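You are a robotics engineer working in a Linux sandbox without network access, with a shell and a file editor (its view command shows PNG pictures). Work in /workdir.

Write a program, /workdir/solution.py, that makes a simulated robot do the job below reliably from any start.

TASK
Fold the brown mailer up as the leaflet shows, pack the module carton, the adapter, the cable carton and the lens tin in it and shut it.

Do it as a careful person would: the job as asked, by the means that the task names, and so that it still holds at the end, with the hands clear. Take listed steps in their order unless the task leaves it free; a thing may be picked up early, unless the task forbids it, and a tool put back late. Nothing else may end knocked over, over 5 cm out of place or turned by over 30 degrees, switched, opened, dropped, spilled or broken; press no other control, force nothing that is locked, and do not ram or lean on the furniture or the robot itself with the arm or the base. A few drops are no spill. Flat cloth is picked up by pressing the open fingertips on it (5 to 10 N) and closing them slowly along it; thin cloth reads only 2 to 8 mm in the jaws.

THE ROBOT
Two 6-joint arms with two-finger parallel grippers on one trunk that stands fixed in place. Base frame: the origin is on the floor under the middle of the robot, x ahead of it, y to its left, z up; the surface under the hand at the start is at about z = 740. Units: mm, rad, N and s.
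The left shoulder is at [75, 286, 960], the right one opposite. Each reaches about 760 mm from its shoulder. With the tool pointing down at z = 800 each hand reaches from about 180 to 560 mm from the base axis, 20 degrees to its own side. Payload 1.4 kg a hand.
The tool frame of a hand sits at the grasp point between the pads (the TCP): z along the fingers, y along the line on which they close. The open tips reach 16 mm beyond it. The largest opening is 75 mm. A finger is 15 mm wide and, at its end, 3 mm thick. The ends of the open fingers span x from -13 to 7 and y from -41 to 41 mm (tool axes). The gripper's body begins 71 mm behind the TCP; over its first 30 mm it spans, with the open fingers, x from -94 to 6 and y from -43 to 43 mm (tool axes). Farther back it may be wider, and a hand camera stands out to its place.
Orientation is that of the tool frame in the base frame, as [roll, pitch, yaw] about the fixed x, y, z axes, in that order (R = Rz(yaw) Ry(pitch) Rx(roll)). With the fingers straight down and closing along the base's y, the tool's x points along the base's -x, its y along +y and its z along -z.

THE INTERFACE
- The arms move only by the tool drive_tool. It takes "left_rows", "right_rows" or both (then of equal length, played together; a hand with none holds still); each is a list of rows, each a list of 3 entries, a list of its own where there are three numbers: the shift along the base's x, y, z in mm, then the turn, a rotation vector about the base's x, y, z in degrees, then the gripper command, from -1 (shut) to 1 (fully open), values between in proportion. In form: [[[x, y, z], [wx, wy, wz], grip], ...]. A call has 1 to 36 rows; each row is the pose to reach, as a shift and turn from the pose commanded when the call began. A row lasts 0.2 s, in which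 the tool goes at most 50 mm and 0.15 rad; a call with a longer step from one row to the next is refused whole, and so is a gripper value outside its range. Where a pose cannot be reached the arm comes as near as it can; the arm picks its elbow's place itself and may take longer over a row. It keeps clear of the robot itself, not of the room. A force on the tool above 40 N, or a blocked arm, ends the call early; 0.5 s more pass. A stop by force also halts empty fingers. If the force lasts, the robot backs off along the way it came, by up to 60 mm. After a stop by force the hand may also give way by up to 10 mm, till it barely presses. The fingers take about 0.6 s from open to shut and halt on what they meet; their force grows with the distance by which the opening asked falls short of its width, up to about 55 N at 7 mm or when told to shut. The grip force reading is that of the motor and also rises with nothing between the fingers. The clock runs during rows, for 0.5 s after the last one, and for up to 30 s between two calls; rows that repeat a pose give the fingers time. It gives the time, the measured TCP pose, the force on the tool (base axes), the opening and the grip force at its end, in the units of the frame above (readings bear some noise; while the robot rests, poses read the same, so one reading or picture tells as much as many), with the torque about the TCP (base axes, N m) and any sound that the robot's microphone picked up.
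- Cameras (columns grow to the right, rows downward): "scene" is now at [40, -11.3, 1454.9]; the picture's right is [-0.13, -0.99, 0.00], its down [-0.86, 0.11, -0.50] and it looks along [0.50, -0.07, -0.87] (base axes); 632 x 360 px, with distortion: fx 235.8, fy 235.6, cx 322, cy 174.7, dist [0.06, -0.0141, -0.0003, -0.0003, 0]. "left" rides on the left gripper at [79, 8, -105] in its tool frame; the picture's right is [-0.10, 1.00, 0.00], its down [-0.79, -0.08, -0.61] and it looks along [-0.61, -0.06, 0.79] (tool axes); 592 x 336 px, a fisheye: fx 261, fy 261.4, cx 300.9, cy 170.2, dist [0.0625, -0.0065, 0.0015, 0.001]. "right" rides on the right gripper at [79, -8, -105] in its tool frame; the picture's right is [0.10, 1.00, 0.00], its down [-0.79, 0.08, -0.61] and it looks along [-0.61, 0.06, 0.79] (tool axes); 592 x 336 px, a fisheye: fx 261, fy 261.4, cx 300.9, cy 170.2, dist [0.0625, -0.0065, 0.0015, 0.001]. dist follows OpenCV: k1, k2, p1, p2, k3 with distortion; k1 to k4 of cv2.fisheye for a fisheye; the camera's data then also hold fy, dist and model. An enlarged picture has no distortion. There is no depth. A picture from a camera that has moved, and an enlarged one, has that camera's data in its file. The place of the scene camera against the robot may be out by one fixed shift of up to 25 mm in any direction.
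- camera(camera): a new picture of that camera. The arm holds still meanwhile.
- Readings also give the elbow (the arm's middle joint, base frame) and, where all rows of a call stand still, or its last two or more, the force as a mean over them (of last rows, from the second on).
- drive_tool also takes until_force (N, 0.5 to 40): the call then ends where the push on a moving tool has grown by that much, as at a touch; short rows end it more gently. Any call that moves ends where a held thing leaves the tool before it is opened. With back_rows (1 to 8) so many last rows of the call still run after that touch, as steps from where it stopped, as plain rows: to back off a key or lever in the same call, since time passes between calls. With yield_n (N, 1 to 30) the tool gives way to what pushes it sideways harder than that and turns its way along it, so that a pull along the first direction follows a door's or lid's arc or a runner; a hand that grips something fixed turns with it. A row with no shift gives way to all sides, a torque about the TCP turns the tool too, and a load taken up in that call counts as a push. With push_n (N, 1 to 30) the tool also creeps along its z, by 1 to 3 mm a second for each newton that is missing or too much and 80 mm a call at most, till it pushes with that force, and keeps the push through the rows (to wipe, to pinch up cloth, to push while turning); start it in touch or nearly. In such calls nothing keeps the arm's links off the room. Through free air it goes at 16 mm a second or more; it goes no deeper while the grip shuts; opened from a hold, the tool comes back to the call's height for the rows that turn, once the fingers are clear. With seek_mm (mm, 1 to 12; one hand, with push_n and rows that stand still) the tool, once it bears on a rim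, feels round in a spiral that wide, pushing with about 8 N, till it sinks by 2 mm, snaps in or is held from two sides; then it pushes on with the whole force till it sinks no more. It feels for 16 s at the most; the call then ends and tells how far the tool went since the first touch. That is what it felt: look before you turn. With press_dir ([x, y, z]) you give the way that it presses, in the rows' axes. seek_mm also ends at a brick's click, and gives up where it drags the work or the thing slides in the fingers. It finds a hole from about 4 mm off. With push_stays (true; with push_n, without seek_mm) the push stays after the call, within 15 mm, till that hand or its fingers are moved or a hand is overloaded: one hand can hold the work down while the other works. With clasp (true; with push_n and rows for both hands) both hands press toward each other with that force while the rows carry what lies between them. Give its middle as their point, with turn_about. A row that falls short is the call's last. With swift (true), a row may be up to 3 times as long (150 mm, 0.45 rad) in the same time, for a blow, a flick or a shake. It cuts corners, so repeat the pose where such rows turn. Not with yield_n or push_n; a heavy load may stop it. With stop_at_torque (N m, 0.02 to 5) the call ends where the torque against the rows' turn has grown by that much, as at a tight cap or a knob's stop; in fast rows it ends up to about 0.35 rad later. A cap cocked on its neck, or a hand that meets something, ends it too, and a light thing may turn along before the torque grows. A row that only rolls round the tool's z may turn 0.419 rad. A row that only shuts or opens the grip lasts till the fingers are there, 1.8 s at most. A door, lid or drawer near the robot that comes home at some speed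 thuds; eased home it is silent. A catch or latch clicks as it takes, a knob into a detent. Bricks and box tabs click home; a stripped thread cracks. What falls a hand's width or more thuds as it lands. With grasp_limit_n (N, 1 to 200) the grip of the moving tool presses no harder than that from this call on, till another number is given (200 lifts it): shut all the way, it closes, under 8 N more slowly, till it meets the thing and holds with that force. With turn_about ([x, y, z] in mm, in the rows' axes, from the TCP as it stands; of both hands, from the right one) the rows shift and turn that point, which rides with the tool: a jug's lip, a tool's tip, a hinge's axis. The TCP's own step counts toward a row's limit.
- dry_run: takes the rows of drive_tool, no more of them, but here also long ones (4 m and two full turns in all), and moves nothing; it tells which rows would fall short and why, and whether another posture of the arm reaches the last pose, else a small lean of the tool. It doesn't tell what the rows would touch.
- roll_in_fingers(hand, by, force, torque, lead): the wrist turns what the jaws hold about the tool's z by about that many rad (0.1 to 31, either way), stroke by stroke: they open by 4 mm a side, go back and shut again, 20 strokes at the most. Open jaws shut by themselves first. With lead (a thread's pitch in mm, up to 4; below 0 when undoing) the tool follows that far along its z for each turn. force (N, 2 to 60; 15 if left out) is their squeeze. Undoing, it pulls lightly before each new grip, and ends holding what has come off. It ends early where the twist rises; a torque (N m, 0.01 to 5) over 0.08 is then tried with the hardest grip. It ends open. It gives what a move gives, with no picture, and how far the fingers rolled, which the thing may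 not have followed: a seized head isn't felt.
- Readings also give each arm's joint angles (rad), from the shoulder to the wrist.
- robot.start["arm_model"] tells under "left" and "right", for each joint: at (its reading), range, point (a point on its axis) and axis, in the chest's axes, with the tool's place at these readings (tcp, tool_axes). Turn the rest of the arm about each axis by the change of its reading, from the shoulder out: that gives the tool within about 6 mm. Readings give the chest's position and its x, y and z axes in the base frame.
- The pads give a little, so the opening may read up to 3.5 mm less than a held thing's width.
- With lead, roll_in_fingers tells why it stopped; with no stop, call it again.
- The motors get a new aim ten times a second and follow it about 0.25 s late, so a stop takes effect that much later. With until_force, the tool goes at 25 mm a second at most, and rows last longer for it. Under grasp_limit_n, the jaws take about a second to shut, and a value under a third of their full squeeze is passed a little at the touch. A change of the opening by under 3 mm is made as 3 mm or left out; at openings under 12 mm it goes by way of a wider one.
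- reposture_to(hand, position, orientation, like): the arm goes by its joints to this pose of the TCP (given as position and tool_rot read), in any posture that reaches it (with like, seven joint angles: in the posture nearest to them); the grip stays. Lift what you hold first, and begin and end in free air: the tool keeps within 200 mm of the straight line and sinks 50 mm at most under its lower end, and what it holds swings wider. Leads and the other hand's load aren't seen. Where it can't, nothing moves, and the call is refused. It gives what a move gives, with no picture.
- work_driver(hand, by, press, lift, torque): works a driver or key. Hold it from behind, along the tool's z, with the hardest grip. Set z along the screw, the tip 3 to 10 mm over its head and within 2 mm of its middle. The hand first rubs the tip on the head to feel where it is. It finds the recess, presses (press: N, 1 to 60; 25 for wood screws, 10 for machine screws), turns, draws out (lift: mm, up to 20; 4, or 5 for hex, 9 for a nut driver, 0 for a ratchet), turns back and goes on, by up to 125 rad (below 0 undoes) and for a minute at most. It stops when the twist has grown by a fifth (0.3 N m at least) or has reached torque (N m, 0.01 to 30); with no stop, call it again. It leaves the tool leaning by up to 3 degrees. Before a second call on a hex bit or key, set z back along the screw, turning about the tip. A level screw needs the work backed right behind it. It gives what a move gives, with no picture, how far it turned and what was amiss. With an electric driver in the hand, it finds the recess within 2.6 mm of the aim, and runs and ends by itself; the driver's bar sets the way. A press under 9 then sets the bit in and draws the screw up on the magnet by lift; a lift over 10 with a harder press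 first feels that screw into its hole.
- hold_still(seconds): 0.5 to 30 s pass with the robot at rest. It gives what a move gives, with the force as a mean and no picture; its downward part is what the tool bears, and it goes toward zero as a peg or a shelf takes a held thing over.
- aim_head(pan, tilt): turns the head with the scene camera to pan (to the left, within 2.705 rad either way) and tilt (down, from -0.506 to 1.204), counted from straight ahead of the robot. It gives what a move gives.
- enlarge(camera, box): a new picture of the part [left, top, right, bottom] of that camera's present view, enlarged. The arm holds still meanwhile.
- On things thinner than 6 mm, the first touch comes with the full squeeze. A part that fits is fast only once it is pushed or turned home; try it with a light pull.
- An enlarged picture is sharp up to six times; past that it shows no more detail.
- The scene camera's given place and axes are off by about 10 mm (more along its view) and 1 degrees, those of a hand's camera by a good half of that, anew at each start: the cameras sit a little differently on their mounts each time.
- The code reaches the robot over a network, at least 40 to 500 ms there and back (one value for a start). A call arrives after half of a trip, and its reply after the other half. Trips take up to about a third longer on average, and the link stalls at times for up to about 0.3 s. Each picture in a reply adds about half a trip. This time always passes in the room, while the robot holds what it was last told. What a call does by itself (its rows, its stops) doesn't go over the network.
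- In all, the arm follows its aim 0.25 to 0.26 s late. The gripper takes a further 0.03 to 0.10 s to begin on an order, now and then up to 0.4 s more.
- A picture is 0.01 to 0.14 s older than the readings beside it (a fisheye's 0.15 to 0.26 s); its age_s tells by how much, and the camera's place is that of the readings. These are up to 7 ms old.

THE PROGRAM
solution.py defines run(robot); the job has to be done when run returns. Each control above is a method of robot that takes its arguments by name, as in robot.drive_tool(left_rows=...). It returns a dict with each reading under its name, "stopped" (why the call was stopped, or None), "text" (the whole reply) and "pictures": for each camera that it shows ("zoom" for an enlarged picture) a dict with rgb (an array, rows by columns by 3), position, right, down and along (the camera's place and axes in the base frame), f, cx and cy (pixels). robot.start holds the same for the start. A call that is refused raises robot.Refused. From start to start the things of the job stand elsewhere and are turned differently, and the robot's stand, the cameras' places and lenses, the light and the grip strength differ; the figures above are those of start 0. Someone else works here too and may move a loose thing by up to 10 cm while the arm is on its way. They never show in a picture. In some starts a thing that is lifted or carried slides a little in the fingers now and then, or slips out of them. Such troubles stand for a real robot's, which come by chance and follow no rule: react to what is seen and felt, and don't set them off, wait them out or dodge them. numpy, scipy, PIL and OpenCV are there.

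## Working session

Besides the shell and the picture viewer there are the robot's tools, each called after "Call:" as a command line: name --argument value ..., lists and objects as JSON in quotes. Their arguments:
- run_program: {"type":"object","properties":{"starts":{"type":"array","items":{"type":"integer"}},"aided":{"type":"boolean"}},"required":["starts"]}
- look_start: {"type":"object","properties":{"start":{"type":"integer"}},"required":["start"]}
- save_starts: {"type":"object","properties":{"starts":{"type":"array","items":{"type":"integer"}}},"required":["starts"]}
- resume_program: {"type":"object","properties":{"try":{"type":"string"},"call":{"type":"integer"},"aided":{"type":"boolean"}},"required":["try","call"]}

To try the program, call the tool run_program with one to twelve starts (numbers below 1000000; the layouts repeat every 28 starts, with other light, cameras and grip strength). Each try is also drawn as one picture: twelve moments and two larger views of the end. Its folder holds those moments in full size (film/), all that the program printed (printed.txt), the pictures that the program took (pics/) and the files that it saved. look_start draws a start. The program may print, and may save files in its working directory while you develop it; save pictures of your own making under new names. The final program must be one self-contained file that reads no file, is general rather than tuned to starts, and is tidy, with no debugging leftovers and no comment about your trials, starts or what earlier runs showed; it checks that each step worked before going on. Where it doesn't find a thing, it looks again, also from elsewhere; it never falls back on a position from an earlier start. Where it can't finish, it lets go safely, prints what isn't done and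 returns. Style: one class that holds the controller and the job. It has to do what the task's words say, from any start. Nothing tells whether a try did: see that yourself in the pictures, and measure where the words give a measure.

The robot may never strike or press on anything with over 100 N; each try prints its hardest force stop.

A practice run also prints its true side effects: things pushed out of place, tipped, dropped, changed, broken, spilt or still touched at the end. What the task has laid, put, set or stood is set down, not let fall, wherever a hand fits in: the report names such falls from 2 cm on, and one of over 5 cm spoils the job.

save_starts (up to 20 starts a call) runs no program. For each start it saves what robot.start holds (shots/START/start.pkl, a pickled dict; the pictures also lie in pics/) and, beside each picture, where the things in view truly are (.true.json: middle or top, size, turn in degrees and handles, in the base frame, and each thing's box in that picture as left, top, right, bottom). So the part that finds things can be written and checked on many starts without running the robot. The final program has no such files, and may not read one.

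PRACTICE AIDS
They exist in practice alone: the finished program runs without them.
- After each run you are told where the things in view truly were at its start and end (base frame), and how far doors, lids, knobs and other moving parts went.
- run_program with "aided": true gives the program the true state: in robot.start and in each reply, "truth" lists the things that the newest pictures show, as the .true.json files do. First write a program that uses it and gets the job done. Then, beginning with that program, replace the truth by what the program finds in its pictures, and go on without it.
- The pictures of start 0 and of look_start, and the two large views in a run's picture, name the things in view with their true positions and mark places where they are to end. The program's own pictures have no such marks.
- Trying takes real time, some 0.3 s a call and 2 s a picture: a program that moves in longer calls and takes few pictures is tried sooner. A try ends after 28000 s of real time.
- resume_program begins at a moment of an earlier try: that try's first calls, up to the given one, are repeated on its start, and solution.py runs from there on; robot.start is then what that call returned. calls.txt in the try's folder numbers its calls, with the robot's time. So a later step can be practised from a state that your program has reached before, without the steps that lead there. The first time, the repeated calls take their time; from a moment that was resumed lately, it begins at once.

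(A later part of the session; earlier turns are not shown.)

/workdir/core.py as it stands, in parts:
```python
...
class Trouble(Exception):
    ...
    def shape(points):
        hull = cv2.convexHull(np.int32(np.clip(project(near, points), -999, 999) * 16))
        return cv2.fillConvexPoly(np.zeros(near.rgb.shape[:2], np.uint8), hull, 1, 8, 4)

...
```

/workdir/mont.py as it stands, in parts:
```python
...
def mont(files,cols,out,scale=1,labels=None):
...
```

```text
truly, at the start (base frame, mm): brown mailer middle [503.0, 30.0, 741.0], turned 37.0 degrees; module carton middle [586.0, 377.0, 752.0], turned -170.0 degrees; brown mailer inside top [501.0, 33.0, 743.0], turned 37.0 degrees; adapter middle [720.0, 334.0, 749.0], turned 64.0 degrees; cable carton middle [665.0, -188.0, 748.0], turned 9.0 degrees; lens tin middle [520.0, -236.0, 750.0], turned -85.0 degrees; brown mailer left inner wall middle [351.0, -86.0, 741.0], turned to 0.0 degrees (shut 90.0, open 0.0); brown mailer left wall top middle [376.0, -67.0, 741.0], turned to 0.0 degrees (shut 90.0, open 0.0); brown mailer left outer wall middle [402.0, -47.0, 741.0], turned to -0.0 degrees (shut 90.0, open 0.0); brown mailer left back ear middle [357.0, 24.0, 741.0], turned to 0.0 degrees (shut 90.0, open 0.0); brown mailer left front ear middle [459.0, -109.0, 741.0], turned to -0.0 degrees (shut 90.0, open 0.0); brown mailer left lid wing middle [314.0, 100.0, 741.0], turned to 0.0 degrees (shut 90.0, open 0.0); brown mailer back wall middle [451.0, 98.0, 741.0], turned to -0.0 degrees (shut 90.0, open 0.0); brown mailer front wall middle [555.0, -37.0, 741.0], turned to 0.0 degrees (shut 90.0, open 0.0); brown mailer lid middle [400.0, 165.0, 741.0], turned to -0.0 degrees (shut 90.0, open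 0.0); power lead middle [455.0, 558.0, 742.0]
truly, at the end (base frame, mm): brown mailer middle [411.0, 19.0, 741.0], turned -85.0 degrees; adapter middle [392.0, 47.0, 752.0], turned -176.0 degrees; cable carton middle [440.0, -14.0, 751.0], turned -174.0 degrees; power lead middle [455.0, 558.0, 742.0]; brown mailer left wall top middle [404.0, 114.0, 799.0], turned to 92.8 degrees (shut 90.0, open 0.0); brown mailer left front ear middle [372.0, 112.0, 770.0], turned to 89.5 degrees (shut 90.0, open 0.0); brown mailer left outer wall middle [403.0, 118.0, 771.0], turned to 89.6 degrees (shut 90.0, open 0.0); brown mailer left inner wall middle [404.0, 111.0, 771.0], turned to 87.6 degrees (shut 90.0, open 0.0); brown mailer left lid wing middle [405.0, 103.0, 776.0], turned to 99.0 degrees (shut 90.0, open 0.0); brown mailer right wall top middle [419.0, -76.0, 800.0], turned to 83.3 degrees (shut 90.0, open 0.0); power lead middle [455.0, 653.0, 742.0]; brown mailer right front ear middle [387.0, -78.0, 770.0], turned to 89.5 degrees (shut 90.0, open 0.0); brown mailer right outer wall middle [419.0, -79.0, 771.0], turned to 89.6 degrees (shut 90.0, open 0.0); brown mailer right inner wall middle [419.0, -72.0, 772.0], turned to 96.0 degrees (shut 90.0, open 0.0); power plug middle [569.0, 534.0, 746.0], turned -90.0 degrees; brown mailer right lid wing middle [419.0, -64.0, 776.0], turned to 98.9 degrees (shut 90.0, open 0.0)
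truly, parts that move: brown mailer left inner wall turns from 90 (shut) to 0 (open) degrees: 0 at the start, -0.1 to 109.5 on the way, 87.6 at the end; brown mailer left wall top turns from 90 (shut) to 0 (open) degrees: 0 at the start, 0 to 120.8 on the way, 92.8 at the end; brown mailer left outer wall turns from 90 (shut) to 0 (open) degrees: -0 at the start, -0 to 90.5 on the way, 89.6 at the end; brown mailer left back ear turns from 90 (shut) to 0 (open) degrees: 0 at the start, -20.9 to 156.9 on the way, 89.5 at the end; brown mailer left front ear turns from 90 (shut) to 0 (open) degrees: -0 at the start, -11 to 147.6 on the way, 89.5 at the end; brown mailer left lid wing turns from 90 (shut) to 0 (open) degrees: 0 at the start, -0.8 to 172 on the way, 99 at the end; brown mailer back wall turns from 90 (shut) to 0 (open) degrees: -0 at the start, -0 to 145.4 on the way, 91.2 at the end; brown mailer front wall turns from 90 (shut) to 0 (open) degrees: 0 at the start, -0.3 to 140.1 on the way, 89.2 at the end
The mailer is folded, packed and shut.

start 210: the program ran to its end; ended at 1040 s after 504 calls; force stops 0; side effects: none; picture: runs/097_start210/film.png
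truly, at the start (base frame, mm): brown mailer middle [437.0, 32.0, 741.0], turned -74.0 degrees; module carton middle [524.0, 287.0, 752.0], turned 164.0 degrees; brown mailer inside top [441.0, 33.0, 743.0], turned -74.0 degrees; adapter middle [354.0, 341.0, 749.0], turned 119.0 degrees; cable carton middle [626.0, -132.0, 748.0], turned -116.0 degrees; lens tin middle [447.0, -262.0, 750.0], turned -24.0 degrees; brown mailer left wall top middle [393.0, 186.0, 741.0], turned to 0.0 degrees (shut 90.0, open 0.0); brown mailer left inner wall middle [384.0, 217.0, 741.0], turned to 0.0 degrees (shut 90.0, open 0.0); brown mailer left outer wall middle [402.0, 155.0, 741.0], turned to -0.0 degrees (shut 90.0, open 0.0); brown mailer left front ear middle [323.0, 124.0, 741.0], turned to -0.0 degrees (shut 90.0, open 0.0); brown mailer right front ear middle [389.0, -106.0, 741.0], turned to -0.0 degrees (shut 90.0, open 0.0); brown mailer front wall middle [355.0, 9.0, 741.0], turned to 0.0 degrees (shut 90.0, open 0.0); brown mailer left back ear middle [485.0, 171.0, 741.0], turned to 0.0 degrees (shut 90.0, open 0.0); brown mailer right outer wall middle [472.0, -90.0, 741.0], turned to -0.0 degrees (shut 90.0, open 0.0); brown mailer right wall top middle [481.0, -121.0, 741.0], turned to 0.0 degrees (shut 90.0, open 0.0); brown mailer right inner wall middle [490.0, -152.0, 741.0], turned to 0.0 degrees (shut 90.0, open 0.0)
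truly, at the end (base frame, mm): brown mailer middle [421.0, 32.0, 741.0], turned -87.0 degrees; adapter middle [399.0, 60.0, 752.0], turned -178.0 degrees; power lead middle [405.0, 557.0, 742.0]; brown mailer left wall top middle [417.0, 127.0, 800.0], turned to 89.1 degrees (shut 90.0, open 0.0); brown mailer left front ear middle [385.0, 126.0, 769.0], turned to 89.5 degrees (shut 90.0, open 0.0); power lead middle [405.0, 652.0, 742.0]; power plug middle [519.0, 534.0, 746.0], turned -90.0 degrees; brown mailer left outer wall middle [416.0, 131.0, 771.0], turned to 89.6 degrees (shut 90.0, open 0.0); brown mailer left inner wall middle [417.0, 124.0, 771.0], turned to 91.3 degrees (shut 90.0, open 0.0); brown mailer left lid wing middle [418.0, 116.0, 776.0], turned to 99.0 degrees (shut 90.0, open 0.0); power plug middle [519.0, 582.0, 746.0], turned -90.0 degrees; brown mailer right wall top middle [426.0, -63.0, 800.0], turned to 86.6 degrees (shut 90.0, open 0.0); brown mailer right front ear middle [394.0, -64.0, 769.0], turned to 89.5 degrees (shut 90.0, open 0.0); brown mailer right outer wall middle [426.0, -66.0, 771.0], turned to 89.5 degrees (shut 90.0, open 0.0); power plug middle [519.0, 629.0, 746.0], turned -90.0 degrees; brown mailer right inner wall middle [426.0, -59.0, 771.0], turned to 92.7 degrees (shut 90.0, open 0.0)
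truly, parts that move: brown mailer left wall top turns from 90 (shut) to 0 (open) degrees: 0 at the start, 0 to 114 on the way, 89.1 at the end; brown mailer left inner wall turns from 90 (shut) to 0 (open) degrees: 0 at the start, -0.7 to 109.3 on the way, 91.3 at the end; brown mailer left outer wall turns from 90 (shut) to 0 (open) degrees: -0 at the start, -0 to 90.5 on the way, 89.6 at the end; brown mailer left front ear turns from 90 (shut) to 0 (open) degrees: -0 at the start, -16.7 to 149.9 on the way, 89.5 at the end; brown mailer right front ear turns from 90 (shut) to 0 (open) degrees: -0 at the start, -16.7 to 148.1 on the way, 89.5 at the end; brown mailer front wall turns from 90 (shut) to 0 (open) degrees: 0 at the start, 0 to 142.3 on the way, 89.5 at the end; brown mailer left back ear turns from 90 (shut) to 0 (open) degrees: 0 at the start, -21.2 to 156.8 on the way, 89.5 at the end; brown mailer right outer wall turns from 90 (shut) to 0 (open) degrees: -0 at the start, -0 to 90.4 on the way, 89.5 at the end
moving the adapter: the adapter is not well between the fingers
raising the front wall: the right hand has missed the card
The mailer is folded, packed and shut.

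start 211: the program ran to its end; ended at 1130 s after 526 calls; force stops 0; side effects: none; picture: runs/097_start211/film.png
truly, at the start (base frame, mm): brown mailer middle [453.0, 117.0, 741.0], turned -70.0 degrees; module carton middle [354.0, 468.0, 752.0], turned -14.0 degrees; brown mailer inside top [456.0, 119.0, 743.0], turned -70.0 degrees; adapter middle [657.0, 350.0, 749.0], turned 175.0 degrees; cable carton middle [403.0, -214.0, 748.0], turned 49.0 degrees; lens tin middle [518.0, -149.0, 750.0], turned 109.0 degrees; brown mailer left front ear middle [333.0, 202.0, 741.0], turned to -0.0 degrees (shut 90.0, open 0.0); brown mailer left wall top middle [399.0, 268.0, 741.0], turned to 0.0 degrees (shut 90.0, open 0.0); brown mailer left inner wall middle [388.0, 298.0, 741.0], turned to 0.0 degrees (shut 90.0, open 0.0); brown mailer left outer wall middle [410.0, 237.0, 741.0], turned to -0.0 degrees (shut 90.0, open 0.0); brown mailer front wall middle [372.0, 88.0, 741.0], turned to 0.0 degrees (shut 90.0, open 0.0); brown mailer left back ear middle [491.0, 258.0, 741.0], turned to 0.0 degrees (shut 90.0, open 0.0); brown mailer right front ear middle [414.0, -24.0, 741.0], turned to -0.0 degrees (shut 90.0, open 0.0); brown mailer back wall middle [533.0, 146.0, 741.0], turned to -0.0 degrees (shut 90.0, open 0.0); brown mailer left lid wing middle [576.0, 277.0, 741.0], turned to 0.0 degrees (shut 90.0, open 0.0); brown mailer right outer wall middle [495.0, -3.0, 741.0], turned to -0.0 degrees (shut 90.0, open 0.0)
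truly, at the end (base frame, mm): brown mailer middle [370.0, 15.0, 741.0], turned -88.0 degrees; adapter middle [350.0, 44.0, 752.0], turned -179.0 degrees; power lead middle [405.0, 557.0, 742.0]; brown mailer left wall top middle [367.0, 110.0, 800.0], turned to 88.4 degrees (shut 90.0, open 0.0); brown mailer left front ear middle [335.0, 109.0, 769.0], turned to 89.5 degrees (shut 90.0, open 0.0); brown mailer left outer wall middle [367.0, 113.0, 771.0], turned to 89.5 degrees (shut 90.0, open 0.0); brown mailer right wall top middle [373.0, -80.0, 800.0], turned to 83.8 degrees (shut 90.0, open 0.0); power lead middle [405.0, 652.0, 742.0]; brown mailer left inner wall middle [367.0, 106.0, 771.0], turned to 91.4 degrees (shut 90.0, open 0.0); brown mailer right front ear middle [341.0, -81.0, 769.0], turned to 89.5 degrees (shut 90.0, open 0.0); power plug middle [519.0, 534.0, 746.0], turned -90.0 degrees; brown mailer left lid wing middle [368.0, 98.0, 776.0], turned to 99.6 degrees (shut 90.0, open 0.0); brown mailer right outer wall middle [373.0, -84.0, 771.0], turned to 89.5 degrees (shut 90.0, open 0.0); brown mailer right inner wall middle [372.0, -77.0, 772.0], turned to 95.5 degrees (shut 90.0, open 0.0); brown mailer right lid wing middle [373.0, -69.0, 776.0], turned to 99.6 degrees (shut 90.0, open 0.0); power plug middle [519.0, 582.0, 746.0], turned -90.0 degrees
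truly, parts that move: brown mailer left front ear turns from 90 (shut) to 0 (open) degrees: -0 at the start, -12.7 to 147.3 on the way, 89.5 at the end; brown mailer left wall top turns from 90 (shut) to 0 (open) degrees: 0 at the start, 0 to 114 on the way, 88.4 at the end; brown mailer left inner wall turns from 90 (shut) to 0 (open) degrees: 0 at the start, -2 to 108.9 on the way, 91.4 at the end; brown mailer left outer wall turns from 90 (shut) to 0 (open) degrees: -0 at the start, -0 to 90.5 on the way, 89.5 at the end; brown mailer front wall turns from 90 (shut) to 0 (open) degrees: 0 at the start, -0.1 to 140.9 on the way, 89.5 at the end; brown mailer left back ear turns from 90 (shut) to 0 (open) degrees: 0 at the start, -29 to 157.9 on the way, 89.5 at the end; brown mailer right front ear turns from 90 (shut) to 0 (open) degrees: -0 at the start, -12.7 to 148.8 on the way, 89.5 at the end; brown mailer back wall turns from 90 (shut) to 0 (open) degrees: -0 at the start, -0 to 148.5 on the way, 90.9 at the end
The mailer is folded, packed and shut.
```

```bash
cd /workdir && cp solution.py final_v2.py && ls runs/097_start200/film | head -20; ls runs/097_start200/pics | tail -12; cat mont.py
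```

```text
00_0s.png
01_48s.png
02_87s.png
03_143s.png
04_221s.png
05_334s.png
06_465s.png
07_553s.png
08_658s.png
09_746s.png
10_870s.png
11_1007s.png
441_zoom.json
441_zoom.png
455_scene.json
455_scene.png
456_zoom.json
456_zoom.png
478_scene.json
478_scene.png
479_zoom.json
479_zoom.png
481_right.json
481_right.png
import cv2, numpy as np, sys
def mont(files,cols,out,scale=1,labels=None):
    ims=[cv2.imread(f) if isinstance(f,str) else f for f in files]
    h=max(i.shape[0] for i in ims); w=max(i.shape[1] for i in ims)
    rows=(len(ims)+cols-1)//cols
    M=np.zeros((rows*h,cols*w,3),np.uint8)
    for k,i in enumerate(ims):
        i=i.copy()
        if labels: cv2.putText(i,str(labels[k]),(5,20),0,0.7,(0,255,255),2)
        M[(k//cols)*h:(k//cols)*h+i.shape[0],(k%cols)*w:(k%cols)*w+i.shape[1]]=i
    if scale!=1: M=cv2.resize(M,None,fx=scale,fy=scale,interpolation=cv2.INTER_AREA if scale<1 else cv2.INTER_CUBIC)
    cv2.imwrite(out,M)
```

View /workdir/runs/097_start206/film.png

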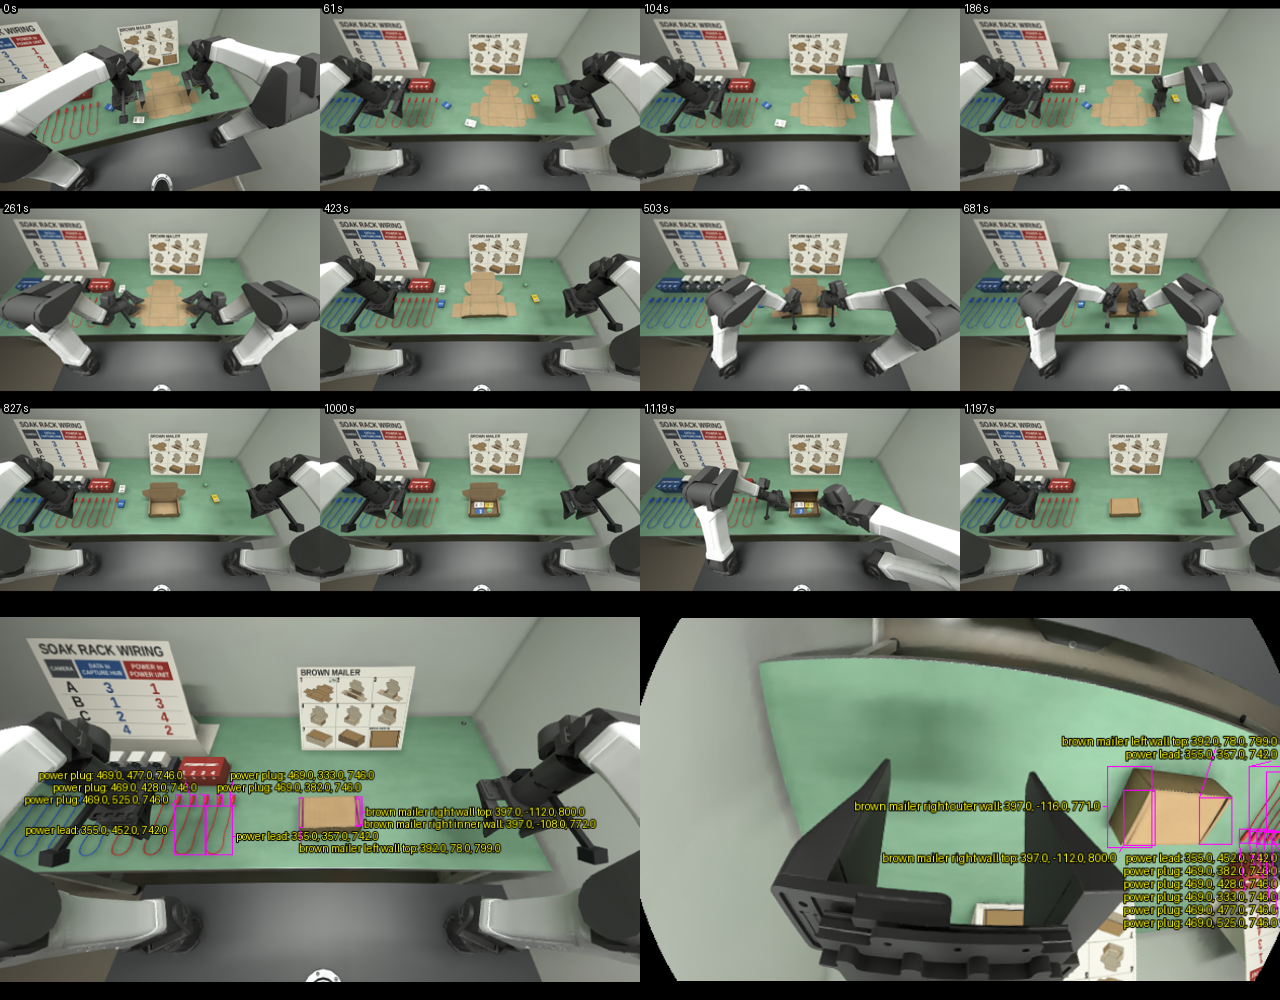

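```bash
cd /workdir && cat > ver.py <<'EOF'
import sys,glob,cv2,numpy as np
from mont import mont
run=sys.argv[1]; ims=[];labs=[]
for d in sorted(glob.glob(f'runs/{run}_start*')):
    fs=sorted(glob.glob(d+'/pics/*.png'),key=lambda f:int(f.split('/')[-1].split('_')[0]))
    z=[f for f in fs if 'zoom' in f]; r=[f for f in fs if 'right' in f.split('/')[-1]]
    for f in (z[-3],z[-1],r[-1]):
        im=cv2.imread(f); h,w=im.shape[:2]
        im=im[:,int(w*.2):int(w*.8)] if 'zoom' in f else im[:int(h*.85),int(w*.24):int(w*.76)]
        ims.append(cv2.resize(im,(230,218),interpolation=cv2.INTER_AREA)); labs.append(d.split('start')[-1] if f==z[-3] else '')
mont(ims,6,'m.png',labels=labs)
EOF
python3 ver.py 097
```

```text
(no output)
```

View /workdir/m.png

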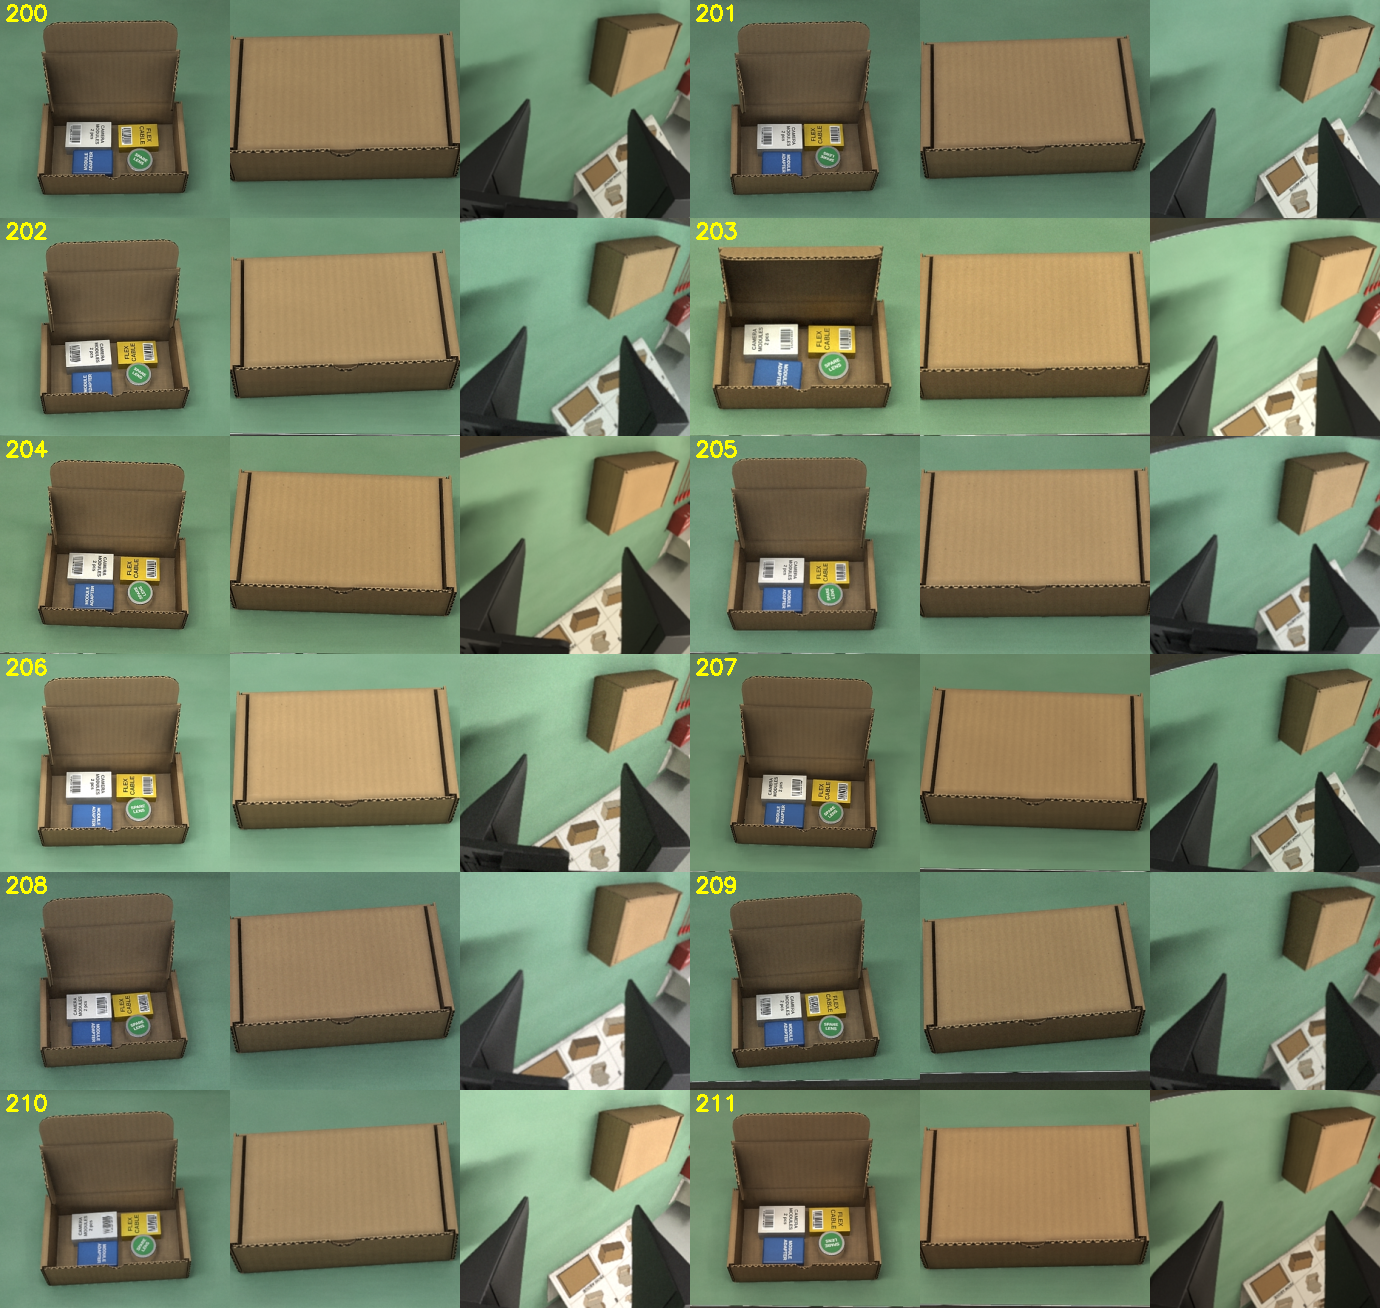

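```bash
cd /workdir && grep -h "end:" runs/09[0-6]_start*/notes.txt | grep -o "[lr]W=[0-9]*" | sort | uniq -c | tr '\n' ';'; echo; grep -h "inspect.*lW" runs/094_start*/notes.txt | grep -o "lW=.*" | head -40 | tr '\n' ';'; echo; grep -h "end:" runs/094_start*/notes.txt | cut -c1-170 | head -12
```

```text
      2 lW=100;     14 lW=99;      6 rW=100;     16 rW=99;
lW=97/99 rW=-1/-1;lW=97/99 rW=104/99;lW=97/99 rW=2/-1;lW=97/99 rW=110/99;lW=97/99 rW=-0/-1;lW=97/99 rW=100/99;lW=104/100 rW=1/-1;lW=105/100 rW=108/100;lW=104/100 rW=2/-1;lW=105/99 rW=111/100;lW=106/99 rW=0/-1;lW=106/99 rW=97/99;lW=106/100 rW=0/-1;lW=106/100 rW=106/100;lW=97/99 rW=-0/-1;lW=97/99 rW=103/99;lW=97/100 rW=2/-1;lW=97/99 rW=105/99;lW=100/100 rW=-2/-1;lW=97/99 rW=102/100;lW=112/99 rW=1/-1;lW=97/99 rW=105/100;lW=112/99 rW=102/100;lW=106/100 rW=2/-1;lW=105/99 rW=106/100;
[464] end: lI=90 lO=90 lT=90 lW=99 rO=90 rT=87 box[424,2,741] -88 t0
[435] end: lI=90 lO=90 lT=91 lW=99 rI=96 rO=90 rT=83 rfe=90
[550] end: lI=89 lO=90 lT=91 lW=99 rI=98 rO=90 rT=81 rW=99
[598] end: lI=87 lO=90 lT=93 lW=100 rI=98 rO=90 rT=81 rW=100
[473] end: lI=91 lO=90 lT=90 lW=99 rI=96 rO=90 rT=83 rW=99
[563] end: lI=91 lO=90 lT=88 lW=99 rI=97 rO=90 rT=82 rW=99
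[460] end: lI=88 lO=90 lT=92 lW=99 rI=95 rO=90 rT=84 rW=100
[434] end: lI=89 lO=90 lT=92 lW=99 rI=95 rO=90 rT=84 rfe=90
[494] end: lI=86 lO=90 lT=94 rI=98 rO=90 rT=81 rW=99
[518] end: F=90 L=92 lI=86 lO=90 lT=94 lW=99 rI=98 rO=90 rT=82 rW=99
[542] end: lI=88 lO=90 lT=92 rI=96 rO=90 rT=83 rW=100 box[422,-3,741] -92 t0
[467] end: lI=87 lO=90 lT=93 lW=99 rI=97 rO=90 rT=82 rW=99
```

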